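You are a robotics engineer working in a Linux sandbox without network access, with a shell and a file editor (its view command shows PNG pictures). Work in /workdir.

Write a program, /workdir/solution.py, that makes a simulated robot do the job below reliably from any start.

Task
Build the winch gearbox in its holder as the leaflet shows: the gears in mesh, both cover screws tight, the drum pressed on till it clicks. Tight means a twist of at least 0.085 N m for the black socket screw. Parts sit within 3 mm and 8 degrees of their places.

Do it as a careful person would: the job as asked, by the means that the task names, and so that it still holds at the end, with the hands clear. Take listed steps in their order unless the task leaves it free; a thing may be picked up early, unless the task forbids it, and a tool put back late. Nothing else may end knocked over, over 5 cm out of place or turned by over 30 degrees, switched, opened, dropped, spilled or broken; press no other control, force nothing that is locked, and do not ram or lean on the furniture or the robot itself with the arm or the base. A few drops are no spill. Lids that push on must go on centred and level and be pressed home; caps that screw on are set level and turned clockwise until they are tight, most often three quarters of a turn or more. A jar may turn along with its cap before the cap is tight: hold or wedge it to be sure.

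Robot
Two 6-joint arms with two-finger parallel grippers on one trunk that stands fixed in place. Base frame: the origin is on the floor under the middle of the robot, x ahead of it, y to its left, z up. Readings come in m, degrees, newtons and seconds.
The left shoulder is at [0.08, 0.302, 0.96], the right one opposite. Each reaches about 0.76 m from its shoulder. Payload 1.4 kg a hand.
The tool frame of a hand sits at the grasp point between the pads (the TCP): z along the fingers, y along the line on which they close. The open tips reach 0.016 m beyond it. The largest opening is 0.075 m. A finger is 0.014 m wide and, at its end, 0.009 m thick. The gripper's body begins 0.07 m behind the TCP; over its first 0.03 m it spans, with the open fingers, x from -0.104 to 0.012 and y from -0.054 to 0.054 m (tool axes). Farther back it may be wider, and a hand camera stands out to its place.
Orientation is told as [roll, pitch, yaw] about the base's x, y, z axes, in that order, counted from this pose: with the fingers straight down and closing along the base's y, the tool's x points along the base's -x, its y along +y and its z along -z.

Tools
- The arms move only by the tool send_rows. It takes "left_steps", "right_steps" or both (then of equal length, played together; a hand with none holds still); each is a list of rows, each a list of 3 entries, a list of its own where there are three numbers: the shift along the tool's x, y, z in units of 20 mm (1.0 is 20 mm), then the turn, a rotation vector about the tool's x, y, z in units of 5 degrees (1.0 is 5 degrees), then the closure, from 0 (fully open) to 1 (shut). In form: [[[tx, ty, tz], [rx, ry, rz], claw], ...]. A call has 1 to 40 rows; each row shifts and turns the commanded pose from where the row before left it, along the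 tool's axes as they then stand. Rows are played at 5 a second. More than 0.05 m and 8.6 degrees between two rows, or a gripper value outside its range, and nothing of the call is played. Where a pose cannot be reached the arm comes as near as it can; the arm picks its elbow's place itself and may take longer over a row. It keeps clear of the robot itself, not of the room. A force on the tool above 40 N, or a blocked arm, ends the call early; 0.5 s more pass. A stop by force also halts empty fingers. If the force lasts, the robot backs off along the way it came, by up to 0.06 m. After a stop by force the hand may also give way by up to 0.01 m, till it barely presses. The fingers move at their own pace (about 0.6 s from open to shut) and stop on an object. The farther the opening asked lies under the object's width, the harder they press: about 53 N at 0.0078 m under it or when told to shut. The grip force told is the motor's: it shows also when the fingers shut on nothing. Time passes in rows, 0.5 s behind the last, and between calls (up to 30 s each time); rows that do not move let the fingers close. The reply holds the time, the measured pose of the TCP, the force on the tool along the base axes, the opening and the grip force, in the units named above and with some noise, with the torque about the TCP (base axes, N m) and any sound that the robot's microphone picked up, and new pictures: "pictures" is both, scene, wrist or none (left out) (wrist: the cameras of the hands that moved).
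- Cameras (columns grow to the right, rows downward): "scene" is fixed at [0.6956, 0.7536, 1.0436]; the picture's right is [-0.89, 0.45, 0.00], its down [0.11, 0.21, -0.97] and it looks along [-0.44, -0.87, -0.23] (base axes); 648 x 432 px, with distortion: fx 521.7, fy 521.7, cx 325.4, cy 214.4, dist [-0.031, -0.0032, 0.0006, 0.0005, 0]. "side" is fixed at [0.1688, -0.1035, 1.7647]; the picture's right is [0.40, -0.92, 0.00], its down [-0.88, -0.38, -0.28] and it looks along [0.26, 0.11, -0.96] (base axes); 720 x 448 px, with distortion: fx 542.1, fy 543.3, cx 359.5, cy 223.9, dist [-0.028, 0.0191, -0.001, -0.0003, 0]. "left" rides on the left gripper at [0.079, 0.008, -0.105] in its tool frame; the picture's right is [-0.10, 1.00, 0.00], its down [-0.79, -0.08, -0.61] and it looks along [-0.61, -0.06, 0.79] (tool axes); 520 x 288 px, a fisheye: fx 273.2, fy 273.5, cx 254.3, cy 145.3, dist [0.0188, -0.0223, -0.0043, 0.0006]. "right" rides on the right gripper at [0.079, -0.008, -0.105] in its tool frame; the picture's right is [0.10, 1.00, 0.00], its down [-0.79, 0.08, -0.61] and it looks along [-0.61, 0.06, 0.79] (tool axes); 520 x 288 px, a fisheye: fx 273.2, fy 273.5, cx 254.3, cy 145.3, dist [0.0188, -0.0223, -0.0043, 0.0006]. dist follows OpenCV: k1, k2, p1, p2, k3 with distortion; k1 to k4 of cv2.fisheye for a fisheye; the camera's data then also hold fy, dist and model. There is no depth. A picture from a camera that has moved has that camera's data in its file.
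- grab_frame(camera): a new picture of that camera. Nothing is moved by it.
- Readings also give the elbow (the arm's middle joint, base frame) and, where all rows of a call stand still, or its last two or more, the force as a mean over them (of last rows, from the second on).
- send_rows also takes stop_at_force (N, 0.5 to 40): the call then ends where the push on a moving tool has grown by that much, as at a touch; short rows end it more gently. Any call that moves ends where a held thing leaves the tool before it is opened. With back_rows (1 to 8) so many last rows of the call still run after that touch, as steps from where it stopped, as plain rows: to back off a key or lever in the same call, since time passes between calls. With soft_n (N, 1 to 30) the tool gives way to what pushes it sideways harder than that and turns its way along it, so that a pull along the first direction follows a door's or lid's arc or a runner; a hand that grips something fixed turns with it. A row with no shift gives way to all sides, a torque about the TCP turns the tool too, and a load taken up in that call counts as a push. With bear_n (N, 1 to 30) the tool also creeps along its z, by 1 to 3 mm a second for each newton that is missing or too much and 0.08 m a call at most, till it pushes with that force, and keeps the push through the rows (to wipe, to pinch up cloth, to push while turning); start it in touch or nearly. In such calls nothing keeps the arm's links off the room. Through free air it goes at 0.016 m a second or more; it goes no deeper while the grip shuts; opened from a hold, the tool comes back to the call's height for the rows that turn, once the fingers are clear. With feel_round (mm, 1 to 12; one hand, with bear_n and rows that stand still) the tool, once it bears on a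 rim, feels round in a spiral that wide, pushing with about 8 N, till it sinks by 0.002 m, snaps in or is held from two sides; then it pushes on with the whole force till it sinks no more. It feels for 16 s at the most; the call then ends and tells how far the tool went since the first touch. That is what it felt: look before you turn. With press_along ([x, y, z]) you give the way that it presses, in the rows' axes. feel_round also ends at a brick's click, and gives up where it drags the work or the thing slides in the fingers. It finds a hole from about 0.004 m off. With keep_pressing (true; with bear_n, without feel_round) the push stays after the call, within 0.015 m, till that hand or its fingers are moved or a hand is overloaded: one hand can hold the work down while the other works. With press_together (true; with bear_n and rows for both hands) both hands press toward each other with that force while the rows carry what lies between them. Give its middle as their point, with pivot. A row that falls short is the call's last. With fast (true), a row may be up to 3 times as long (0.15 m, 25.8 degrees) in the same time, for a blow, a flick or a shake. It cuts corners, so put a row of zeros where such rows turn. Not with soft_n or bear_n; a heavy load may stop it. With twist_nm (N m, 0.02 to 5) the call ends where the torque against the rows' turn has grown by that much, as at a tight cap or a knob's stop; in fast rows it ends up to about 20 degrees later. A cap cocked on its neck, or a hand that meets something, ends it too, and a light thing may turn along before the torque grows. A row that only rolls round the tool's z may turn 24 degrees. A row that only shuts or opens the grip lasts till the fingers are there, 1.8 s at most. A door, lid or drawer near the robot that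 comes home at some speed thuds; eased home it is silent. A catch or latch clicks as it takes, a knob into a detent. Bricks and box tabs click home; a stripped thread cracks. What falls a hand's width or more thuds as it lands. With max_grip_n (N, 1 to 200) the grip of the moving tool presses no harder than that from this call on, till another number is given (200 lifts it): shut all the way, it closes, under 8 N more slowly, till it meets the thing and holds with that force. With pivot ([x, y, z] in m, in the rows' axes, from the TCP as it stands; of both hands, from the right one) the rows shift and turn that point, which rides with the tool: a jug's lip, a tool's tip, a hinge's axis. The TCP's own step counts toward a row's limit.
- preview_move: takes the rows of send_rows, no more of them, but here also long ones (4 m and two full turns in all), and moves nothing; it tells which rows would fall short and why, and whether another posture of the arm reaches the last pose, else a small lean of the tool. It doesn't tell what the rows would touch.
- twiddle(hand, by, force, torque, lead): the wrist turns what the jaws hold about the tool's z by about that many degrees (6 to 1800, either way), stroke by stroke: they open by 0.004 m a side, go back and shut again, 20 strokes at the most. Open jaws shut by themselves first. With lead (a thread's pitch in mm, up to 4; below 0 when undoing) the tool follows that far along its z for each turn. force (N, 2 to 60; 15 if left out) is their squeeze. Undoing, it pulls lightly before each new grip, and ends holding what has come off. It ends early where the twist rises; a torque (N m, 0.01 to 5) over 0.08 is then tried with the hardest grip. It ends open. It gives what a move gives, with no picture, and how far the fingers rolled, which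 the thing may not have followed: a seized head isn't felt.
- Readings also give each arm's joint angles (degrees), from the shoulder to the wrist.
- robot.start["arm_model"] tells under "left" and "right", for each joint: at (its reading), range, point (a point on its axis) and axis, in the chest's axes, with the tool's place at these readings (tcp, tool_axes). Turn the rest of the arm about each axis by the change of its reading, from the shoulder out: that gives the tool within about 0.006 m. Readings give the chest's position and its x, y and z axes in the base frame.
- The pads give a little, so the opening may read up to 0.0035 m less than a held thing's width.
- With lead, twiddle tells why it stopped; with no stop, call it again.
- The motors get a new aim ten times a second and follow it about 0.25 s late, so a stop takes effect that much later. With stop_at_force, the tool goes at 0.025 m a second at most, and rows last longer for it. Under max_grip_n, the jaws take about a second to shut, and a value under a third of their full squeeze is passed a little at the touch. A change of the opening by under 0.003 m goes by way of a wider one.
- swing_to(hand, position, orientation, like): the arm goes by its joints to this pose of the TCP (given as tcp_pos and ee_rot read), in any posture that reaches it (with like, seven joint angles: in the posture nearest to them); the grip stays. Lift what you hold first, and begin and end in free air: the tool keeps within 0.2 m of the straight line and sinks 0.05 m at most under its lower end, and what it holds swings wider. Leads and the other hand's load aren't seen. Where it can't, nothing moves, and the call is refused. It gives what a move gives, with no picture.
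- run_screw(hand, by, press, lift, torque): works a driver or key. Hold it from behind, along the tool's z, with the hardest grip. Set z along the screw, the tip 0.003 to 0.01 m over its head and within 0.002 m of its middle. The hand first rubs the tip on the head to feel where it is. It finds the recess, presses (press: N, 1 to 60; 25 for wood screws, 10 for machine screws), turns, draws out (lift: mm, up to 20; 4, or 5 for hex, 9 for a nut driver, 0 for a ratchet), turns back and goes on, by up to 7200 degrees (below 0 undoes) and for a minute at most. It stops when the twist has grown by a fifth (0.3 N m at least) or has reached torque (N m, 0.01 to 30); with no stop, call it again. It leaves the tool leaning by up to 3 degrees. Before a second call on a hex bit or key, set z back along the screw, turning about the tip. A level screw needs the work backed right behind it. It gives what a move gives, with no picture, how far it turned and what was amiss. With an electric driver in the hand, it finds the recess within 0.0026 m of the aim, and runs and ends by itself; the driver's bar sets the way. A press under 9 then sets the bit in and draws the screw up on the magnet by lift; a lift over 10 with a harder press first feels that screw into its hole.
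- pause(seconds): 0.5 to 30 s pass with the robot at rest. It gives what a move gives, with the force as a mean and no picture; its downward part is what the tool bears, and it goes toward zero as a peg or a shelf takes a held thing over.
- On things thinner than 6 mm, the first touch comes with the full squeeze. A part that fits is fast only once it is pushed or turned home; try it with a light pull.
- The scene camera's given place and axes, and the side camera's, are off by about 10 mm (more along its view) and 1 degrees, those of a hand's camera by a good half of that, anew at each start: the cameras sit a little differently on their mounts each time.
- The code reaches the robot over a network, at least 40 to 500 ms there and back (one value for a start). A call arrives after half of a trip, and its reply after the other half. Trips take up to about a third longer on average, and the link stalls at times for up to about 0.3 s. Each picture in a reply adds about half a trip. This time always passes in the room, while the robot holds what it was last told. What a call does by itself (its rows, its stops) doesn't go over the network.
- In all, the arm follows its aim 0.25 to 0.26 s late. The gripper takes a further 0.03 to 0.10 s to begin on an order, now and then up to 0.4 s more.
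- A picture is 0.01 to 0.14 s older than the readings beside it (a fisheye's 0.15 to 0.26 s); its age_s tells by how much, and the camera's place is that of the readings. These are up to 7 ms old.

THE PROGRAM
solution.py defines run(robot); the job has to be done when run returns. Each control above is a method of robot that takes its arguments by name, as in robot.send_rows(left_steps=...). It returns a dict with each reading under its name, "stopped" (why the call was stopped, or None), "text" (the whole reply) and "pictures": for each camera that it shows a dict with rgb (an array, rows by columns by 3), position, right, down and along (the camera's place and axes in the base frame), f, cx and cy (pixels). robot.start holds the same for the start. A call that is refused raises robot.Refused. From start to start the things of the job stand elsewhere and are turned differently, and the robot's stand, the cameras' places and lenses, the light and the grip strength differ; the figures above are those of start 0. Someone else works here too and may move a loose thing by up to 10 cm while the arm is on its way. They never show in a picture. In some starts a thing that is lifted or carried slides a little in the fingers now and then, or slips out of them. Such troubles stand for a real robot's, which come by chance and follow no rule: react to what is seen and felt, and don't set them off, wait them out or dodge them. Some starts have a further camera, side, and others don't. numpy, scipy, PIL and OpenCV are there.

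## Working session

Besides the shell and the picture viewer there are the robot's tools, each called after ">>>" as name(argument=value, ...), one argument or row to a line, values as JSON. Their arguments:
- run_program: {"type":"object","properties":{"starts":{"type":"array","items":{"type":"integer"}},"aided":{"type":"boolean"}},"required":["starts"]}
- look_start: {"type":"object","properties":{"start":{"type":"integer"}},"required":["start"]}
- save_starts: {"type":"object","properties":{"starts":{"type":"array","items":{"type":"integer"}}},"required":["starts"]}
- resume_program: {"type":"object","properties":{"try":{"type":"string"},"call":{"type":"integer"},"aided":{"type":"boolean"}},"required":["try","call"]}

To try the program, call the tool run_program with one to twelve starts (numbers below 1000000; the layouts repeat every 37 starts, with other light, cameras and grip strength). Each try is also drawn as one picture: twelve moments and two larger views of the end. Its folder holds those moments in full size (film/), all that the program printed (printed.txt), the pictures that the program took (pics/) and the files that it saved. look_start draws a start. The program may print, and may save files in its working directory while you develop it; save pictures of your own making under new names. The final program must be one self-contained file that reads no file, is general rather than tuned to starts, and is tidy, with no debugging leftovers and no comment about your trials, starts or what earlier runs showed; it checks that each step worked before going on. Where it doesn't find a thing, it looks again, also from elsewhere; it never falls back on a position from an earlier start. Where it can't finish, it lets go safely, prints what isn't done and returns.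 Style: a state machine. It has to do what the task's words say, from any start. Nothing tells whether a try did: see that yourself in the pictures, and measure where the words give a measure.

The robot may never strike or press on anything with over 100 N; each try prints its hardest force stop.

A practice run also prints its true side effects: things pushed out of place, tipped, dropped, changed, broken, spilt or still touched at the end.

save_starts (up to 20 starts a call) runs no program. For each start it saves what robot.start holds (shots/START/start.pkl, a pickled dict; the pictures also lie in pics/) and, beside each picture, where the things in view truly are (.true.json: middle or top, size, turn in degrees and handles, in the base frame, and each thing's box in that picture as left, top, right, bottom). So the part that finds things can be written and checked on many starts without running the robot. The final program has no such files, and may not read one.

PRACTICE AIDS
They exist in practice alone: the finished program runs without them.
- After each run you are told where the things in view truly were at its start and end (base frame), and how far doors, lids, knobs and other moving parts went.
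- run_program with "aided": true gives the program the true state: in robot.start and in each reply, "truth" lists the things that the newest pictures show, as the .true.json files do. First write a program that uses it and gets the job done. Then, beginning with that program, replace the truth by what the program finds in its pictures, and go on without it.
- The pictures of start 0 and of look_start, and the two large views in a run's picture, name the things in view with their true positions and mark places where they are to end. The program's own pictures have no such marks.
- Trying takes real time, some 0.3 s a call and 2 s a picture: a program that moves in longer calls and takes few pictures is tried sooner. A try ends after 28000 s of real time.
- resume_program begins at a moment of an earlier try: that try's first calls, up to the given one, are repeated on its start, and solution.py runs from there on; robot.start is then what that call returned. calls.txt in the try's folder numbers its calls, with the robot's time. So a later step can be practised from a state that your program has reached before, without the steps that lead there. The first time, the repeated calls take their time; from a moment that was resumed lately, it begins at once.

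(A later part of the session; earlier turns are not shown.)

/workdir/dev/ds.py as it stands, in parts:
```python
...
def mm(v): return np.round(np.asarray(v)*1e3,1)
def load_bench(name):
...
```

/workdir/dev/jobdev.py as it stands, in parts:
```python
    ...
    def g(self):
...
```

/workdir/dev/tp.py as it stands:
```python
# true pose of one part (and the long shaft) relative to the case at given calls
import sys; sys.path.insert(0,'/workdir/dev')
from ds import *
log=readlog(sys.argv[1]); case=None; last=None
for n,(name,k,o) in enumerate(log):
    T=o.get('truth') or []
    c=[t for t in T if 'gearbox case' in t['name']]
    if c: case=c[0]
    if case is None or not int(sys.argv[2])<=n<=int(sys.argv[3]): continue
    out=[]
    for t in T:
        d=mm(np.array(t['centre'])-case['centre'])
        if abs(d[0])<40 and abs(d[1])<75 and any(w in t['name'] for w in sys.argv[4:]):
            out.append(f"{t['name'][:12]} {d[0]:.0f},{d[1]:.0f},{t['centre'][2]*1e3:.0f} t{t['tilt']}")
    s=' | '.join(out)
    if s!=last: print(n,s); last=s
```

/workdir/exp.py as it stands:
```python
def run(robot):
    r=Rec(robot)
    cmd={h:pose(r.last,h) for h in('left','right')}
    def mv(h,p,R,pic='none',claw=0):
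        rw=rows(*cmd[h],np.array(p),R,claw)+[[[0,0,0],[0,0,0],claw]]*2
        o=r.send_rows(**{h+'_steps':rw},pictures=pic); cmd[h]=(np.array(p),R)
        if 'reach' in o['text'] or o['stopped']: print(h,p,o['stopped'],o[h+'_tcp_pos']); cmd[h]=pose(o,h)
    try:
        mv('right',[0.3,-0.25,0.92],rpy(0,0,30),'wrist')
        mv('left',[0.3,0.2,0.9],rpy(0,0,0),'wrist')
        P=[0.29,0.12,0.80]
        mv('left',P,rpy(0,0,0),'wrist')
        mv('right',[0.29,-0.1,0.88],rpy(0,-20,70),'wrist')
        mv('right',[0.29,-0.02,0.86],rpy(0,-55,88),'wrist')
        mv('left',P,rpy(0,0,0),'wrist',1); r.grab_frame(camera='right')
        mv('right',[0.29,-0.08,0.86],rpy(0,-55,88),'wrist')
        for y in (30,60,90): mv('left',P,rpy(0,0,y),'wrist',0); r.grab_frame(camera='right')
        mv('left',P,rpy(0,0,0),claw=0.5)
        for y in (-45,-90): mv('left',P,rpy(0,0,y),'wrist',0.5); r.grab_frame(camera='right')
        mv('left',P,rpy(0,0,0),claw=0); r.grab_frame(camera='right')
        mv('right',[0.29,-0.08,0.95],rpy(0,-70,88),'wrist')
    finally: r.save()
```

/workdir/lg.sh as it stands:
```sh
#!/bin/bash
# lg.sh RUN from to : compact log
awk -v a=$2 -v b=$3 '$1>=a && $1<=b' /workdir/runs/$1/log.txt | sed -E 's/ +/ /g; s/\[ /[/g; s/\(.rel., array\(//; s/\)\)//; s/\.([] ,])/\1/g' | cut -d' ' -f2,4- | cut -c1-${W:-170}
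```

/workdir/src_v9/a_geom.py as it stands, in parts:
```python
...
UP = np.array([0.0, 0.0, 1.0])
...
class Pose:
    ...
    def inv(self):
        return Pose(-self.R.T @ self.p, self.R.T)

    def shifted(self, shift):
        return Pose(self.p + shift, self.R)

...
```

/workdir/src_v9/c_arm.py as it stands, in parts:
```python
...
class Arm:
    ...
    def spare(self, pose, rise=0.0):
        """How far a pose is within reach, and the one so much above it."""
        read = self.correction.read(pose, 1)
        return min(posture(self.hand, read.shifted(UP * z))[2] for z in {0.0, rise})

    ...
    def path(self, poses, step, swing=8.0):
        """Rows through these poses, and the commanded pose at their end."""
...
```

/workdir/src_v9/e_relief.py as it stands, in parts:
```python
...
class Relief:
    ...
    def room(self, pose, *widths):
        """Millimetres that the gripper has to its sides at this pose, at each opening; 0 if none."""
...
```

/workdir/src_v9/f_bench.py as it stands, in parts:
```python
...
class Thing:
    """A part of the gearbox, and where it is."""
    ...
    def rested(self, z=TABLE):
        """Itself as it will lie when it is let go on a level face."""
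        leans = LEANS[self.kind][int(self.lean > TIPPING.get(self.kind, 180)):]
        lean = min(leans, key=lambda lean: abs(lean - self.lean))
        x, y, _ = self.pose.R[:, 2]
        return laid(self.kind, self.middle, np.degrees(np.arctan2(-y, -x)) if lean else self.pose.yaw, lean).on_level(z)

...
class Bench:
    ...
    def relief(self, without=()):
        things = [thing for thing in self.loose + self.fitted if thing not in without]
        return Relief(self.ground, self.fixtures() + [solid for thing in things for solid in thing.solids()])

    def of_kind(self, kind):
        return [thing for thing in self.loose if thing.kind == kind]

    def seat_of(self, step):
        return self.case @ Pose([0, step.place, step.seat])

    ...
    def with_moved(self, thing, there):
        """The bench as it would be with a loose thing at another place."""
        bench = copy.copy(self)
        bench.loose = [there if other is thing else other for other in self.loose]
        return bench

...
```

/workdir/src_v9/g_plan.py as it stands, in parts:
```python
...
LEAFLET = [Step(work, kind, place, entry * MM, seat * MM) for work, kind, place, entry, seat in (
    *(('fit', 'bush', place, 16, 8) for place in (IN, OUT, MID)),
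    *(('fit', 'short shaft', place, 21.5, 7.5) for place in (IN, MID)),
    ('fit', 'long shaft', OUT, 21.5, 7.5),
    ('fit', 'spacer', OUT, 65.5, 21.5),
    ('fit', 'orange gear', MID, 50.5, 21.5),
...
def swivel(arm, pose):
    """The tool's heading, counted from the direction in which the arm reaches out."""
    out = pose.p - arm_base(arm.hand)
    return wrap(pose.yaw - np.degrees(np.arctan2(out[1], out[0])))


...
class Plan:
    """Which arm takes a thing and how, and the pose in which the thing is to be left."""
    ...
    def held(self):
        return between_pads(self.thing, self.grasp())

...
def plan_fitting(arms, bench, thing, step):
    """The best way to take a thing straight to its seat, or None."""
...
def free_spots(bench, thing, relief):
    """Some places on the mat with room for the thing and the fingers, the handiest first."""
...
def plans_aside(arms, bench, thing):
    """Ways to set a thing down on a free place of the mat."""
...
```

View /workdir/v/a.png

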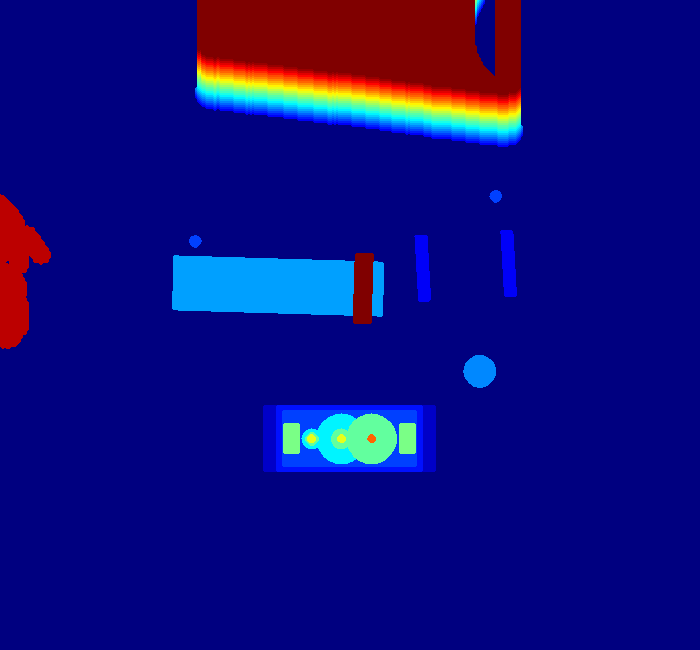

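```bash
cd /workdir && cat > /tmp/c12.py <<'E'
import sys,time; sys.path.insert(0,'/workdir/dev')
from ds import *
B,A,S=load_bench('041_start12_277'); step=LEAFLET[10]
cov=B.of_kind('cover')[0]; rel=B.relief([cov])
print([mm(s[:2]) for s in free_spots(B,cov,rel)])
for p in itertools.islice(plans_aside(A,B,cov),10):
    there=Thing('cover',p.goal).rested(); f=plan_fitting(A,B.with_moved(cov,there),there,step)
    print(p.arm.hand,p.angles,mm(p.goal.p),round(p.goal.yaw),f)
for arm in A:
  for yaw in (-90,90):
    for tilt in (-4,0,4,8,12,15):
        p=Plan(arm,cov,(yaw,tilt),.068); g=B.seat_of(step).shifted(UP*.0007)@p.held().inv(); within=B.relief([cov])
        print(arm.hand,yaw,tilt,round(g.yaw),round(swivel(arm,g)),mm(arm.spare(g,.0385)),within.room(g,.054,.061))
print(B.case.yaw)
E
python3 /tmp/c12.py
```

```text
[array([ 449., -205.]), array([ 417., -205.]), array([433., 131.]), array([441., -69.]), array([ 393., -181.]), array([449., 203.]), array([441.,  99.]), array([441., 163.]), array([ 369., -133.]), array([441., -37.]), array([441.,  67.]), array([ 385., -213.]), array([441.,  35.]), array([281.,   3.])]
right (-90, 8, 0, False) [ 449. -205.  740.] 75 None
right (-90, 8, 0, False) [ 417. -205.  740.] 105 None
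right (-90, 8, 0, False) [ 393. -181.  740.] 45 None
right (-90, 8, 0, False) [ 385. -213.  740.] 105 None
right (-90, 8, 0, False) [281.   3. 740.] -180 None
right (-90, 4, 0, False) [ 449. -205.  740.] 75 None
right (-90, 4, 0, False) [ 417. -205.  740.] 105 None
right (-90, 4, 0, False) [ 393. -181.  740.] 45 None
right (-90, 4, 0, False) [ 385. -213.  740.] 105 None
right (-90, 4, 0, False) [281.   3. 740.] -180 None
left -90 -4 -90 -43 31.7 12
left -90 0 -90 -43 33.4 12
left -90 4 -90 -43 35.4 12
left -90 8 -90 -43 37.5 12
left -90 12 -90 -44 39.7 12
left -90 15 -90 -44 41.4 12
left 90 -4 90 136 -24.5 12
left 90 0 90 136 -26.7 12
left 90 4 90 137 -29.4 12
left 90 8 90 137 -32.3 12
left 90 12 90 137 -35.4 12
left 90 15 90 137 -37.8 12
right -90 -4 -90 -133 -16.1 12
right -90 0 -90 -133 -18.6 12
right -90 4 -90 -133 -21.5 12
right -90 8 -90 -133 -24.7 12
right -90 12 -90 -133 -28.0 12
right -90 15 -90 -133 -30.7 12
right 90 -4 90 47 38.8 12
right 90 0 90 47 40.7 12
right 90 4 90 47 42.9 12
right 90 8 90 47 45.2 12
right 90 12 90 47 47.6 12
right 90 15 90 47 49.5 12
0.018435069606264384
```

```bash
cd /workdir && W=150 ./lg.sh 041_start14 269 318 | grep -v "look \|snap" | head -70; python3 dev/tp.py 041_start14 268 330 pinion 2>/dev/null | head -30; cat /tmp/r24.txt /tmp/r20.txt /tmp/r29.txt | grep 041
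```

```text
269 found pinion [379.2 75.2 749 ] 0 0 ([0.371, 0.072, 0.779], 180, 137.0) feel
269 == feel pinion
270 shift _inject 3 [410.1 44.6 825.8] F [-0 -2 -2] w 74.40 
271 set_opening _inject 2 [411.2 44.6 826.5] F [-0 0 -1] w 9.60 
272 move _inject 8 [379.5 76.7 834.3] F [-0 0 1] w 9.60 
274 move _inject 3 [379.8 77.5 827.5] F [-0 1 1] w 9.60 
275 touch _inject 27 [379.6 78.7 798.2] F [0 -2 2] w 9.60 STOP 
276 shift _inject 2 [380.1 77.9 802 ] F [0 -0 -2] w 9.60 
277 touch _inject 10 [379.7 78.7 798 ] F [1 -2 2] w 9.60 STOP 
278 shift _inject 2 [379.3 79.3 802.4] F [-0 0 -2] w 9.60 
278 == take_again pinion
279 set_opening _inject 2 [379.7 78.6 802.5] F [-1 1 -1] w 17.70 
280 move _inject 4 [379.4 78.9 796.4] F [-2 -2 14] w 17.70 
281 set_opening _inject 2 [380 80.3 796.5] F [-2 -2 13] w 4.60 
281 !! TROUBLE the fingers stand 5 mm apart on the pinion
281 == recover pinion
282 set_opening _inject 2 [385.1 74.6 797.1] F [-1 -2 13] w 24.40 
282 == feel pinion
283 shift _inject 8 [380.6 78.9 820.1] F [-0 -0 -3] w 24.50 
284 set_opening _inject 2 [380.2 78.6 821.1] F [0 -1 -1] w 9.00 
285 move _inject 7 [379.5 76.1 831.2] F [-1 2 1] w 9.00 
287 move _inject 2 [379 76 826.3] F [-0 1 1] w 9.00 
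288 touch _inject 26 [378.4 77.9 798.1] F [1 -1 2] w 9.00 STOP 
289 shift _inject 2 [378.5 77.6 801.4] F [0 -1 -2] w 9.00 
290 touch _inject 9 [378.7 78.1 797.8] F [1 -2 3] w 8.90 STOP 
291 shift _inject 2 [378.8 78.6 801.9] F [-1 0 -2] w 9.00 
291 == take_again pinion
292 set_opening _inject 2 [378.2 79.4 803 ] F [2 -2 -1] w 18.20 
293 move _inject 4 [378.8 79 796.6] F [-4 0 15] w 18.20 
294 set_opening _inject 2 [379.2 79.8 796.4] F [-3 -2 15] w 4.50 
294 !! TROUBLE the fingers stand 4 mm apart on the pinion
294 == recover pinion
295 set_opening _inject 2 [384.6 74.1 796.8] F [-1 -5 16] w 24.40 
295 == feel pinion
296 shift _inject 9 [380.2 79.1 820.5] F [-0 0 -1] w 24.80 
297 set_opening _inject 2 [380.2 78.7 820.8] F [-1 0 -1] w 8.70 
298 move _inject 7 [380.6 77.5 829.6] F [-0 -1 1] w 8.70 
300 move _inject 2 [379.7 77.8 827 ] F [0 0 2] w 8.70 
301 touch _inject 27 [379.3 78.3 798.1] F [1 -1 3] w 8.70 STOP 
302 shift _inject 2 [379.7 78.8 801.4] F [-1 0 -2] w 8.70 
303 touch _inject 9 [379.4 79.2 798.3] F [0 -3 2] w 8.70 STOP 
304 shift _inject 2 [379.4 79.1 801.8] F [-0 -0 -2] w 8.70 
304 == take_again pinion
305 set_opening _inject 2 [379.4 78.1 802.7] F [0 -0 -2] w 18.10 
306 move _inject 4 [379.7 79.1 796.5] F [-2 -2 16] w 18.10 
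307 set_opening _inject 2 [376.3 83 796.3] F [-3 -2 17] w 5.90 
307 !! TROUBLE the fingers stand 6 mm apart on the pinion
307 == recover pinion
308 set_opening _inject 2 [381.7 77.1 796.9] F [-2 -4 18] w 24.90 
308 == feel pinion
309 shift _inject 9 [380.3 79.2 820.6] F [-0 -0 -2] w 24.90 
310 set_opening _inject 2 [380 79.3 821.2] F [0 -0 -1] w 9.50 
311 move _inject 7 [379.3 77.6 829.8] F [-0 -0 2] w 9.50 
313 move _inject 2 [379.2 77.6 827.6] F [0 0 0] w 9.50 
314 touch _inject 27 [378.9 77.7 798.2] F [-1 -1 2] w 9.50 STOP 
315 shift _inject 2 [379.9 77.5 802.7] F [-2 2 -1] w 9.50 
316 touch _inject 10 [379.7 77.5 798 ] F [-1 -0 1] w 9.50 STOP 
317 shift _inject 2 [379.6 77.6 801.9] F [0 -1 -1] w 9.50 
317 == choose blue gear
317 plan blue gear [361.9 -108.1 740 ] right (36, 4, 0, False) 62.00 goal [379.7 17.9 771.2] 72 step 10.01 tilt 4
317 == approach blue gear
318 move _inject 35 [239.3 430.7 951.4] F [0 0 2] w 9.50 
268 white pinion -9,22,779 t180
281 white pinion -11,20,779 t180
294 white pinion -12,22,779 t180
295 white pinion -13,22,779 t180
307 white pinion -13,20,779 t180
041_start24 88 276 554
041_start20 40 155 359
041_start29 147 503 504
```

```bash
cd /workdir && wc -l src/*.py && cat mk.sh && ls runs | tail -20
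```

```text
   118 src/a_geom.py
   285 src/b_shot.py
   283 src/c_arm.py
   225 src/d_shapes.py
    92 src/e_relief.py
   475 src/f_bench.py
   448 src/g_plan.py
   664 src/h_job.py
  2590 total
#!/bin/bash
# mk.sh exp.py : dev build
cd /workdir; cat src/*.py dev/harness.py $1 > solution.py; python3 -m py_compile solution.py && echo built
039_start22
039_start27
039_start33
039_start34
039_start38
039_start54
039_start65
039_start72
040_start2
040_start28
040_start35
040_start8
041_start12
041_start14
041_start19
041_start20
041_start24
041_start26
041_start29
041_start6
```

```bash
cd /workdir && cat src/h_job.py | head -520
```

```text
# --------------------------------------------------------------------------
# The job
# --------------------------------------------------------------------------

# Views as (x, y, z, yaw, tilt) for the left hand, mirrored for the right. The first are for
# finding the case; in the survey, x and y count from the case.
OVERVIEWS = ((0.25, 0.02, 0.92, -15, -10), (0.33, 0.06, 0.88, -15, -10), (0.36, 0.0, 0.92, -40, 0),
             (0.28, 0.12, 0.92, -10, -10))
SURVEY = ((-0.11, 0.06, 0.88, -10, -15), (0.01, 0.06, 0.87, -15, -10), (0.13, 0.11, 0.88, -15, 15),
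          (0.14, 0.25, 0.88, 25, 5), (0.09, 0.32, 0.87, -60, -15), (0.0, 0.20, 0.87, 30, -15),
          (-0.10, 0.25, 0.88, 0, -15))
PARK = (0.24, 0.43, 0.95, 0, 0)

# For the parts that can catch on a neighbour a little over their seat: the degrees over which
# to vary their turn, and the way along the case that leads away from that neighbour.
CATCHES = {'orange gear': (12, 1), 'pinion': (36, 1), 'blue gear': (12, -1), 'cover': (2, 0)}
WIDE = ('orange gear', 'blue gear', 'drum')     # these hide the case when they are close over it
SEATED = 2.5 * MM                           # how far over its seat a part may seem to stop
PECK = 3.5 * MM                             # how far past a level the hand aims to try whether a part passes
SCREW_HOME = 38 * MM                        # the height of a tight screw's foot
RUN_DOWN = 1300                             # degrees from a screw's first thread to its seat
STARTED = 300                               # degrees after which its thread holds it
TIGHT = 0.13                                # N m, with room for the errors of the reading
MOST_PRESS = 26                             # N on the drum
MOST_TOUCHES = 24                           # in one search for a hole
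MOST_TROUBLES = 8                           # in one step
MOST_PLANS = 20                             # in one step


def view_of(arm, view, origin=(0.0, 0.0)):
    x, y, z, yaw, tilt = view
    side = SIDE[arm.hand]
    return within_reach(arm, Pose([max(origin[0] + x, 0.22), origin[1] + side * y, z], attitude(side * yaw, tilt)), EASY)


class Job:
    """The state machine: each state is a method that returns the next state."""

    def __init__(self, robot):
        self.robot = robot
        self.arms = [Arm(robot, hand) for hand in HANDS]
        self.arm = self.arms[1]
        self.bench = Bench()
        self.todo = list(LEAFLET)
        self.plan = None
        self.thing = None           # the part that is being worked on
        self.held = None            # the pose of the part in the hand, in the tool frame
        self.target = None          # the pose in which that part is about to enter
        self.under = None           # the seat that was under it when it slipped out
        self.stroke = None          # the headings from and to which the hand turns a screw
        self.lightly = True         # whether the joints' friction lets the hand feel a light touch
        self.troubles = self.plans = 0

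    def run(self):
        state = self.orient
        while state:
            try:
                state = state()
            except (Trouble, self.robot.Refused) as trouble:
                print(f'{state.__name__}: {trouble}')
                self.troubles += 1
                state = None if state == self.finish else self.recover if self.troubles < MOST_TROUBLES else self.finish
        for step in self.todo:
            print(f'not done: {step.work} the {step.kind}')

    # ---- moving ----

    def use(self, arm):
        """Makes this the working arm, with the other one out of its way."""
        if arm is not self.arm:
            self.go_toward(view_of(self.arm, PARK))
            self.arm = arm

    def way_to(self, goal, margin=EASY):
        """Poses that take the hand up, over everything, and down to a goal."""
        arm, start = self.arm, self.arm.pose
        skin = gripper_skin(round(max(arm.width, OPENING * (1 - arm.claw)), 2))
        if self.held:
            skin = np.r_[skin, self.held @ self.thing.shape.skin()]
        over = way_over(arm, start, arm.beside(goal).shifted(UP * 0.015), self.bench.relief(), skin, margin)
        rise, fall = way_up(arm, start, over[0].p[2]), way_up(arm, goal, over[-1].p[2])
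        return rise[1:] + over + [arm.beside(pose) for pose in fall[:1:-1]] + fall[1::-1]

    def go_toward(self, goal):
        """Whether the hand gets to a goal. Where friction or a joint's end leaves it short, it sets out again."""
        arm = self.arm
        for margin in (EASY, 1.5 * EASY, 2.5 * EASY):
            stopped = arm.move(*self.way_to(goal, margin), step=0.04, learn=0.4)
            if stopped:
                raise Trouble(stopped)
            if norm(arm.pose.p - goal.p) < 0.015 and angle_between(arm.pose.R, goal.R) < 5:
                return True
        return False

    def travel(self, goal):
        if not self.go_toward(goal):
            raise Trouble('the hand did not get to its place')

    def descend(self, pose):
        """Takes the open fingers down to a pose under them."""
        over = pose.shifted(UP * np.clip(self.arm.pose.p[2] - pose.p[2] - 2 * MM, 3 * MM, 0.02))
        if self.arm.move(over, pose, step=4 * MM, learn=0.7, stop_at_force=18):
            raise Trouble(f'the hand met something on the way down to the {self.thing.kind}')

    def rise(self, height):
        self.arm.shift(UP * height, step=4 * MM)

    @property
    def part(self):
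        """The pose of the part in the hand."""
        return self.arm.pose @ self.held

    @property
    def height(self):
        """How high over the table the foot of the part in the hand is."""
        return self.part.p[2] - TABLE

    @property
    def width(self):
        """How wide the thing is where it is gripped."""
        return (self.plan or GRIPS['screw']).width

    def holding(self, pose, height):
        """The tool's pose with the held part on the upright line of a pose, at this height."""
        return Pose(at(pose.p, TABLE + height), pose.R) @ self.held.inv()

    def hop(self, height):
        """Lifts the held part straight to this height, and brings it onto the target's line there."""
        self.arm.move(self.holding(self.part, height), self.holding(self.target, height), step=3 * MM)

    def hover(self, level):
        """Brings the held part onto the target's line from its side, a little over a level."""
        top = self.holding(self.target, level + 9 * MM)
        self.arm.move(self.holding(self.part, max(self.height, level + 9 * MM)), self.arm.beside(top),
                      self.arm.beside(top).shifted(-UP * MM), top.shifted(-UP * 2 * MM), top.shifted(-UP * 5 * MM),
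                      step=3 * MM, learn=0.4)

    def sink(self, level, rim=None, past=6 * MM):
        """Lowers the held part, aiming a little past a level; whether it was stopped there, on the rim or elsewhere.

        The joints' friction can feel like a touch, so a stop at another height is tried more firmly.
        """
        for count in range(5):
            before = self.height
            stopped = self.arm.touch(before - level + past, 8 if self.lightly and not count else 12)
            self.check_grip()
            stuck = count and self.height > before - MM
            if count and not stuck:
                self.lightly = False
            if stuck or not stopped or self.height < level + SEATED or (rim and abs(self.height - rim) < 2 * MM):
                break
        return stopped

    def passes(self, level, unloaded=np.inf):
        """Whether the held part gets under a level. If it stops there, it bears too lightly to tip a shaft.

        That it bears shows in the force, which is unloaded without, or in the hand's sliding aside.
        """
        start = self.part.p

        def bears():
            return self.arm.force[2] > unloaded + 3 or norm((self.part.p - start)[:2]) > 2.5 * MM

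        def under():
            return self.height < level - PECK / 2

        if not (under() or self.sink(level, past=PECK) or under() or bears()):
            self.arm.touch(PECK / 2, 8)
        return under() and not bears()

    def feel_over(self, point, over, under, opening):
        """How high over a point the fingertips meet something, feeling from so far over it to so far under it."""
        arm, over = self.arm, over + 4 * MM
        home = tips_at(point, attitude(arm.pose.yaw, np.clip(arm.pose.tilt, -7, 10)))
        self.rise(max(home.p[2] + over - arm.pose.p[2], MM))
        arm.set_opening(opening)
        self.travel(home.shifted(UP * (over + 6 * MM)))
        arm.look()
        self.descend(home.shifted(UP * over))
        for force in (7, 12):
            arm.touch(arm.pose.p[2] - home.p[2] + under + 3.5 * MM, force)
            height = arm.pose.p[2] - home.p[2]
            self.rise(6 * MM)
            if height < SEATED:
                break
        return height

    def close_on(self):
        """Grips the thing, and works out how it sits in the hand."""
        arm, before = self.arm, self.arm.reading()
        arm.set_opening(0, max_grip_n=200)
        self.check_grip()
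        arm.look()
        self.held = between_pads(self.thing, arm.correction.true(before.toward(arm.reading(), 0.6)))

    def check_grip(self):
        if abs(self.arm.width + 1.5 * MM - self.width) > 2.8 * MM:
            raise Trouble(f'the fingers stand {self.arm.width / MM:.0f} mm apart on the {self.thing.kind}')

    def let_go(self):
        self.arm.set_opening(self.width + LET_GO)
        self.held = None

    # ---- seeing ----

    def measure(self, shot, outline, pose, covariance, search=2.0):
        return align(shot, outline, pose, covariance, search)

    def see_thing(self, shot, doubt):
        """Measures the thing where it's thought to be, give or take doubt millimetres."""
        thing = self.thing
        if thing.kind in SHAFTS and thing.upright:
            measured = self.see_block(shot)
            pose, share, _ = shaft_fit(shot, thing.pose, 1 if measured else doubt)
            pose, there = thing.pose if measured else pose, share > 0.4
        else:
            spread = freedom((0, 0, 2 * (thing.kind == 'cover' or not thing.upright)), (doubt, doubt, 0))
            pose, share = self.measure(shot, thing.shape.outline, thing.pose, spread)
            if share < 0.6 and thing.kind != 'cover':
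                other = align(shot, thing.shape.outline, centred(shot, thing).pose, spread, 2)
                pose, share = other if other[1] > share + 0.05 else (pose, share)
            colour = Thing(thing.kind, pose).likeness(shot)[0]
            there = share > 0.65 or share + colour > (1 if thing.kind == 'cover' else 0.75)
        if there:
            thing.pose = pose
        elif not thing.examined:
            raise Trouble(f'the {thing.kind} is not where it was')

    def see_block(self, shot):
        """Measures the block, whose holes tell best where the shafts' feet are; whether it could."""
        bench, pivot = self.bench, Pose(self.thing.pose.p)
        starts = [pivot @ Pose([0, 0, 0], spin(yaw)) @ pivot.inv() @ bench.block for yaw in (-6, -3, 0, 3, 6)]
        pose, share = max((align(shot, block_outline, start, freedom((0, 0, 1.5), (2, 2, 0)), 2) for start in starts),
                          key=lambda fit: fit[1])
        if share > 0.45:
            for shaft in bench.loose:
                if shaft.kind in SHAFTS and shaft.upright:
                    shaft.pose = Pose(pose @ (bench.block.inv() @ shaft.pose.p))
            bench.block = pose
        return share > 0.45

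    def see_case(self, shot):
        pose, share = self.measure(shot, case_outline, self.bench.case, freedom((0, 0, 0.5), (0.7, 0.7, 0)), 2)
        if share > 0.4:
            self.bench.case = pose

    def is_screw(self, shot):
        """Whether what was taken for the spacer from afar is a screw."""
        thing = self.thing
        screws = [screw.on_level(thing.underside) for screw in bearings('screw', thing.middle, LEANS['screw'][:2])]
        shares = [align(shot, guess.shape.outline, centred(shot, guess).pose, freedom(shifts=(1.5, 1.5, 0)), 2)[1]
                  for guess in [thing] + screws]
        return max(shares[1:]) > shares[0] + 0.12

    def views_from(self, poses):
        """Pictures from these poses, with the fingers open."""
        self.arm.claw, shots = 0.0, []
        for pose in poses:
            self.go_toward(pose)
            shots.append(self.arm.look())
        return [shot for shot in shots if shot.located] or shots

    def calibrate(self, pictures):
        """Finds the camera's place on the hand and the arm's errors; gives the located pictures."""
        arm = self.arm
        arm.mount = camera_on_tool(pictures, arm.nominal, arm.width)
        arm.correction = Correction(arm.hand)
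        shots = [arm.look(picture) for picture in pictures]
        if self.bench.case:
            arm.correction.shift_base(max(SQUARES, key=lambda shift: agreement(
                shots, [self.bench.case.shifted(-shift) @ solid for solid in CASE_SOLIDS], ('purple',))))
        return [arm.look(picture) for picture in pictures]

    # ---- states: finding things ----

    def orient(self):
        """Looks for the case from above."""
        self.use(self.arms[0])
        pictures = [self.arm.snap()]
        for view in OVERVIEWS:
            self.go_toward(view_of(self.arm, view))
            pictures.append(self.arm.snap())
            if len(pictures) > 2:
                self.bench.case = find_case(self.calibrate(pictures[::-1]))
                if self.bench.case:
                    return self.survey
        raise Trouble('the case is not in view')

    def survey(self):
        """Looks over the whole table with both hands."""
        shots = []
        for arm in sorted(self.arms, key=lambda arm: arm is not self.arm):
            self.use(arm)
            arm.claw = 0.0
            pictures = []
            for view in SURVEY:
                self.go_toward(view_of(arm, view, self.bench.case.p))
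                pictures.append(arm.snap())
            shots += [arm.look(picture) for picture in pictures] if self.bench.block else self.calibrate(pictures)
        if not self.bench.fitted:
            self.bench.case = find_case(shots) or self.bench.case
        self.bench.read(shots, [step.kind for step in self.todo if step.work == 'fit'])
        return self.choose

    def search(self):
        """Looks around the place where the thing was last. If that was over its seat, it may have dropped in."""
        bench, thing, shots = self.bench, self.thing, []
        seat, self.under = self.under, None
        poses = plan_search(self.arm, bench, bench.relief([thing]), thing.pose.p)
        for _ in range(2):
            shots += self.views_from(itertools.islice(poses, 3))
            if found := bench.find_again(shots, thing, seat):
                break
        if seat and (not found or thing.upright and norm((thing.pose.p - seat.p)[:2]) < 3 * MM):
            bench.loose.remove(thing)
            bench.fitted.append(thing)
            return self.feel
        return self.examine if found else self.survey

    def examine(self):
        """Looks closely at the thing from two sides, to know how it lies and to take it unseen."""
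        thing, self.plan = self.thing, None
        arm, poses = plan_views(self.arms, self.bench, thing)
        self.use(arm)
        shots = self.views_from(poses)
        thing.examined = self.bench.find_again(shots, thing)
        for shot in shots:
            self.see_thing(shot, 1.5)
        thing.examined = True
        return self.choose

    def choose(self):
        """Plans the next step of the leaflet, or what has to be done before it."""
        if not self.todo or self.plans >= MOST_PLANS:
            return self.finish
        step, self.plan, self.thing, self.stroke = self.todo[0], None, None, None
        self.plans += 1
        if step.work != 'fit':
            return self.reach_screw
        if not self.bench.of_kind(step.kind):
            raise Trouble(f'the {step.kind} was not found')
        for self.thing in self.bench.of_kind(step.kind):
            if not self.thing.upright and not self.thing.examined:
                return self.examine
        self.plan = plan_step(self.arms, self.bench, step)
        self.thing = self.plan and self.plan.thing
        if not self.plan:
            raise Trouble(f'no way was found to take the {step.kind}')
        return self.examine if self.plan.blind and not self.thing.examined else self.approach

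    # ---- states: handling a part ----

    def approach(self):
        """Goes over the thing, and makes sure that it is there."""
        plan, thing = self.plan, self.thing
        self.use(plan.arm)
        self.arm.claw = 1 - plan.opening / OPENING
        grasp, before = plan.grasp(), thing.pose.p
        clear = self.bench.relief().lift(grasp @ gripper_skin(plan.opening)) + 0.01
        over = within_reach(self.arm, grasp.shifted(UP * clear))
        if grasp.p[0] < PORCH and not self.arm.can_pass(self.way_to(over) + [grasp]):
            self.arm.barred.append(grasp)
            return self.choose
        self.travel(over)
        shot = self.arm.look()
        if plan.blind:
            return self.grip
        if thing.kind == 'spacer' and self.is_screw(shot):
            self.bench.swap_names(thing, 'screw')
            return self.examine
        self.see_thing(shot, 2.5)
        return self.choose if norm(thing.pose.p - before) > 6 * MM else self.grip

    def grip(self):
        plan, thing = self.plan, self.thing
        self.descend(plan.grasp().shifted(UP * 7 * MM))
        shot = self.arm.look()
        if not plan.blind:
            self.see_thing(shot, 1)
        self.descend(plan.grasp())
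        self.close_on()
        self.bench.loose.remove(thing)
        self.arm.clicked = False
        return self.carry

    def carry(self):
        """Brings the part over its place."""
        step, self.target = self.plan.step, self.plan.goal
        self.lightly = True
        clear = 0.015 if step is None else step.entry - step.seat + (0.028 if step.kind in WIDE else 0.015)
        self.travel(within_reach(self.arm, self.target.shifted(UP * clear) @ self.held.inv()))
        self.check_grip()
        if step is None:
            return self.set_down
        self.see_case(self.arm.look())
        self.target = Pose(self.bench.case @ at((0, step.place), 0),
                           self.bench.case.R if step.kind == 'cover' else self.target.R)
        return self.thread

    def set_down(self):
        """Leaves the part on the mat."""
        thing, level = self.thing, self.plan.goal.p[2] - TABLE
        self.sink(level)
        if self.height > level + 8 * MM:
            raise Trouble(f'the {thing.kind} did not get down to the mat')
        left = Thing(thing.kind, self.part)
        thing.pose, thing.examined = left.rested().pose, False
        self.let_go()
        self.bench.loose.append(thing)
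        return self.choose if left.upright and not self.troubles else self.examine

    def thread(self):
        """Finds the hole or the shaft with light touches, each beside those that missed."""
        step = self.plan.step
        lean = self.bench.leans.get(OUT if step.kind == 'cover' else step.place, np.zeros(3))
        middle, proud = self.target.shifted(lean), 0.0
        hunt = Hunt(self.arm.pose.yaw, (1 + 0.3 * self.troubles) * MM)
        for _ in range(MOST_TOUCHES):
            self.target = middle.shifted(hunt.best())
            self.hover(step.entry + max(proud, 0))
            self.arm.look()
            poised, unloaded = self.part, self.arm.force[2]
            if not hunt.promising(poised.p - middle.p):
                continue
            if step.kind in ON_SHAFT:
                entered = self.passes(step.entry, unloaded) and self.passes(step.entry - 4.5 * MM, unloaded)
            else:
                self.sink(step.seat, step.entry)
                entered = self.height < (step.entry - 7.5 * MM if step.kind in SHAFTS else step.seat + SEATED)
            touched = self.part
            if entered or step.kind == 'bush' and self.twist_in():
                self.target = self.target.shifted(-lean)
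                if norm(lean) > 1.2 * MM:
                    self.arm.shift(-lean - UP * MM)
                return self.press if step.kind == 'drum' else self.seat
            hunt.missed(poised.toward(touched, 0.35 if step.kind in ON_SHAFT else 0.8).p - middle.p)
            before, proud = proud, touched.p[2] - TABLE - step.entry
            if min(before, proud) > SEATED:     # the part has slid in the fingers
                self.held = self.arm.pose.inv() @ self.part.shifted(-UP * min(before, proud))
                proud = 0.0
        raise Trouble(f'the {step.kind} does not go in')

    def twist_in(self):
        """Presses a bush on the rim of its bore, turning it to and fro; whether it has entered."""
        inside = self.plan.step.entry - 3.4 * MM
        if self.height > inside:
            self.arm.wiggle(self.part.p, [7, 14, 7, 0, -7, -14, -7, 0], 4.5 * MM)
        return self.height < inside

    def seat(self):
        """Lowers the part to its seat. One that catches, as a gear on its mate's teeth, is lifted and turned a little."""
        step, first = self.plan.step, self.target
        pitch, away = CATCHES.get(step.kind, (0, 0))
        found = at(first.p - self.bench.case @ at((0, step.place), 0), 0)
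        for misses in range(9 if pitch else 1 if step.kind == 'bush' else 4):
            if misses:
                self.target = Pose(first.p + self.bench.case.R[:, 1] * away * 0.7 * MM - found * (misses % 3) / 2,
                                   spin(wrap(misses * 0.382, 1) * pitch) @ first.R)
                self.hop(self.height + 5 * MM)
            if self.height > step.seat + (SEATED if pitch else SEATED / 2) and (not pitch or self.passes(step.seat + 8 * MM)):
                self.sink(step.seat)
            if self.height < step.seat + SEATED:
                break
        return self.release

    def press(self):
        """Presses the drum on till it clicks."""
        arm = self.arm
        self.sink(self.plan.step.seat)
        for _ in range(10):
            if arm.clicked or arm.force[2] > MOST_PRESS:
                break
            arm.shift(-UP * 2 * MM, step=MM, settle=2)
        return self.release

    def release(self):
        step, thing = self.plan.step, self.thing
        seated = self.height < step.seat + SEATED
        thing.pose = self.bench.seat_of(step)
        self.bench.leans.pop(OUT if step.kind == 'cover' else step.place, None)
        self.let_go()
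        self.bench.fitted.append(thing)
        return self.inspect if seated else self.feel

    def feel(self):
        """Presses with the fingertips on a part that may not be home, and so feels how high it stands."""
        step, thing = self.plan.step, self.thing
        thing.pose = self.bench.seat_of(step)
        slack = (7.5 if step.kind == 'screw' else 3.5) * MM
        proud = self.feel_over(thing.pose @ at((0, 0), thing.shape.height), step.entry - step.seat, slack,
                               min(GRIPS[step.kind].width - MM, 18 * MM) if step.kind in ON_SHAFT else 0)
        if proud < -slack:
            self.bench.fitted.remove(thing)
            raise Trouble(f'the {thing.kind} is not at its place')
        if proud < SEATED:
            return self.fasten
        thing.pose = thing.pose.shifted(UP * proud)
        return self.take_again

    def take_again(self):
        """Grips a part that stands too high, to seat it once more. A cocked bush has to stand on the mat first."""
        plan, thing, arm = self.plan, self.thing, self.arm
        self.troubles += 1
        if self.troubles >= MOST_TROUBLES:
            raise Trouble(f'the {thing.kind} does not go down to its seat')
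        plan.width = GRIPS[thing.kind].width
        arm.set_opening(plan.width + LET_GO)
        self.descend(grasp_of(thing, arm.pose.yaw - thing.pose.yaw, arm.pose.tilt))
        self.close_on()
        self.bench.fitted.remove(thing)
        self.target = thing.pose
        return {'drum': self.press, 'bush': self.put_aside}.get(thing.kind, self.seat)

    def inspect(self):
        """Sees whether the part, and the shaft in it, have stayed where they belong. In doubt, the fingers have to feel it."""
        thing, place = self.thing, self.plan.step.place
        self.rise(0.03)
        shot = self.arm.look()
```

```bash
cd /workdir && sed -n 520,664p src/h_job.py
```

```text
        shot = self.arm.look()
        self.see_case(shot)
        share = self.measure(shot, thing.shape.outline, thing.pose, freedom((1, 1, 0.5), (0.5, 0.5, 1)), 2)[1]
        if thing.kind in SHAFTS + ('spacer', 'blue gear'):
            top = self.bench.case @ Pose([0, place, SHAFT_TOPS[place]])
            lean, stands = shaft_top(shot, top)
            self.bench.leans[place] = 0.8 * lean * (stands > 0.35)
            if thing.kind in SHAFTS:
                share = stands
            elif stands < 0.3 and self.feel_over(top.p, 0, 5 * MM, 0) < -5 * MM:
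                print(f'the shaft has toppled with the {thing.kind}')
                return self.finish
        return self.fasten if max(share, thing.likeness(shot)[0]) > 0.3 else self.feel

    def fasten(self):
        return self.take_again if self.thing.kind == 'drum' and not self.arm.clicked else self.done

    # ---- states: turning a screw ----

    def reach_screw(self):
        """Sees the screw from both ends of a stroke, and puts the open fingers around its head."""
        step = self.todo[0]
        screw = self.thing = self.bench.at_place(step.place)[-1]
        arm, *self.stroke = plan_turning(self.arms, self.bench, screw)
        self.use(arm)
        arm.claw, fits = 1 - ROUND_HEAD / OPENING, []
        for yaw in self.stroke[::-1]:
            self.travel(head_grasp(screw.pose.p, yaw, 0.025))
            shot = arm.look()
            self.see_case(shot)
            screw.pose = self.bench.case @ Pose([0, step.place, SCREW_HOME + self.sticking_out()])
            fits.append(self.measure(shot, above(screw.shape, 9 * MM), screw.pose, freedom((1, 1, 0), (1.5, 1.5, 0.3))))
        seen, share = max(fits, key=lambda fit: fit[1])
        if share < 0.35 and self.troubles:
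            self.bench.fitted.remove(screw)
            self.todo.insert(0, step._replace(work='fit'))
            screw.turned, self.stroke = 0.0, None
            return self.search
        beside = share > 0.5 and not screw.turned and norm(seen.p - screw.pose.p) > 1.5 * MM
        for gap in (10 * MM, 3 * MM):
            self.descend(head_grasp((seen if beside else screw.pose).p, self.stroke[0], gap + 0.7 * self.sticking_out()))
        return self.run_down

    def sticking_out(self):
        """How far the head of the screw is over the cover, by the turns that it has had."""
        return 3 * MM * max(0.0, 1 - self.thing.turned / RUN_DOWN)

    def run_down(self):
        """Turns the screw stroke by stroke, with a light grip on its head."""
        arm, screw, (first, last) = self.arm, self.thing, self.stroke
        starting = self.todo[0].work == 'start'
        while screw.turned < (STARTED if starting else RUN_DOWN):
            gap = 3 * MM + 0.7 * self.sticking_out()
            arm.move(head_grasp(screw.pose.p, last, gap), opening=0, max_grip_n=15)
            self.check_grip()
            screw.turned += first - last
            arm.move(head_grasp(screw.pose.p, first, gap), opening=ROUND_HEAD, learn=0.4)
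        return self.done if starting else self.tighten

    def tighten(self):
        """Twists the screw with the full grip, till two strokes have met the torque."""
        arm, (first, last), stops = self.arm, self.stroke, 0
        for _ in np.arange(0, RUN_DOWN, first - last):
            arm.move(head_grasp(self.thing.pose.p, first), opening=ROUND_HEAD, learn=0.4)
            arm.set_opening(0, max_grip_n=200)
            self.check_grip()
            stops += arm.twist(first - last, TIGHT)
            if stops == 2:
                arm.set_opening(ROUND_HEAD)
                return self.check_screw
        self.thing.turned = 0.0
        raise Trouble('the screw does not get tight')

    def check_screw(self):
        """Sees whether the head of the screw is down on the cover."""
        screw = self.thing
        self.rise(0.025)
        shot = self.arm.look()
        self.see_case(shot)
        screw.pose = self.bench.case @ Pose([0, self.todo[0].place, SCREW_HOME])
        pose, share = self.measure(shot, above(screw.shape, 9 * MM), screw.pose, freedom((1, 1, 0), (0.3, 0.3, 2)))
        if share > 0.4 and pose.p[2] > screw.pose.p[2] + 2 * MM and self.troubles < 2:
            screw.turned = STARTED
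            raise Trouble('the head of the screw is not down')
        return self.done

    def done(self):
        self.todo.pop(0)
        self.troubles = self.plans = 0
        self.stroke = None
        return self.choose

    # ---- states: when something went wrong, and the end ----

    def recover(self):
        """Sees what there is in the hand and in the case, and where to go on from there."""
        plan, thing, arm = self.plan, self.thing, self.arm
        if not self.bench.case:
            return self.orient
        if self.stroke:
            arm.set_opening(ROUND_HEAD)
            return self.choose
        if thing is None or plan is None and self.troubles % 2:
            for arm in self.arms:
                arm.barred = []
            return self.survey
        if plan is None:
            return self.search
        if self.held and arm.width > plan.width - 4.5 * MM:
            return self.carry if thing.kind in SHAFTS else self.put_aside
        carried, self.held = self.held and self.part, None
        arm.set_opening(plan.opening)
        if carried:
            thing.pose = Pose(at(carried.p, TABLE))
            beside = norm((carried.p - plan.goal.p)[:2]) if plan.step else np.inf
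            if beside < 6 * MM and carried.p[2] < TABLE + plan.step.entry - PECK:
                self.bench.fitted.append(thing)
            elif beside < 0.02:
                self.under = self.bench.seat_of(plan.step)
        if thing in self.bench.fitted:
            return self.feel
        if thing in self.bench.loose:
            arm.barred.append(plan.grasp())
        return self.search

    def put_aside(self):
        """Chooses a place on the mat for the part in the hand, so that it can be gripped anew."""
        plan = self.plan
        self.thing.pose, plan.width = self.part, self.arm.width + 1.5 * MM
        goal = next(places_aside(plan, self.held, self.bench, self.bench.relief()), None)
        if goal:
            plan.goal, plan.step = goal, None
        return self.carry

    def finish(self):
        if self.held:
            self.arm.touch(self.height, 8)
        if self.held or self.stroke:
            self.let_go()
        self.go_toward(view_of(self.arm, PARK))
        return None


def run(robot):
    Job(robot).run()
```

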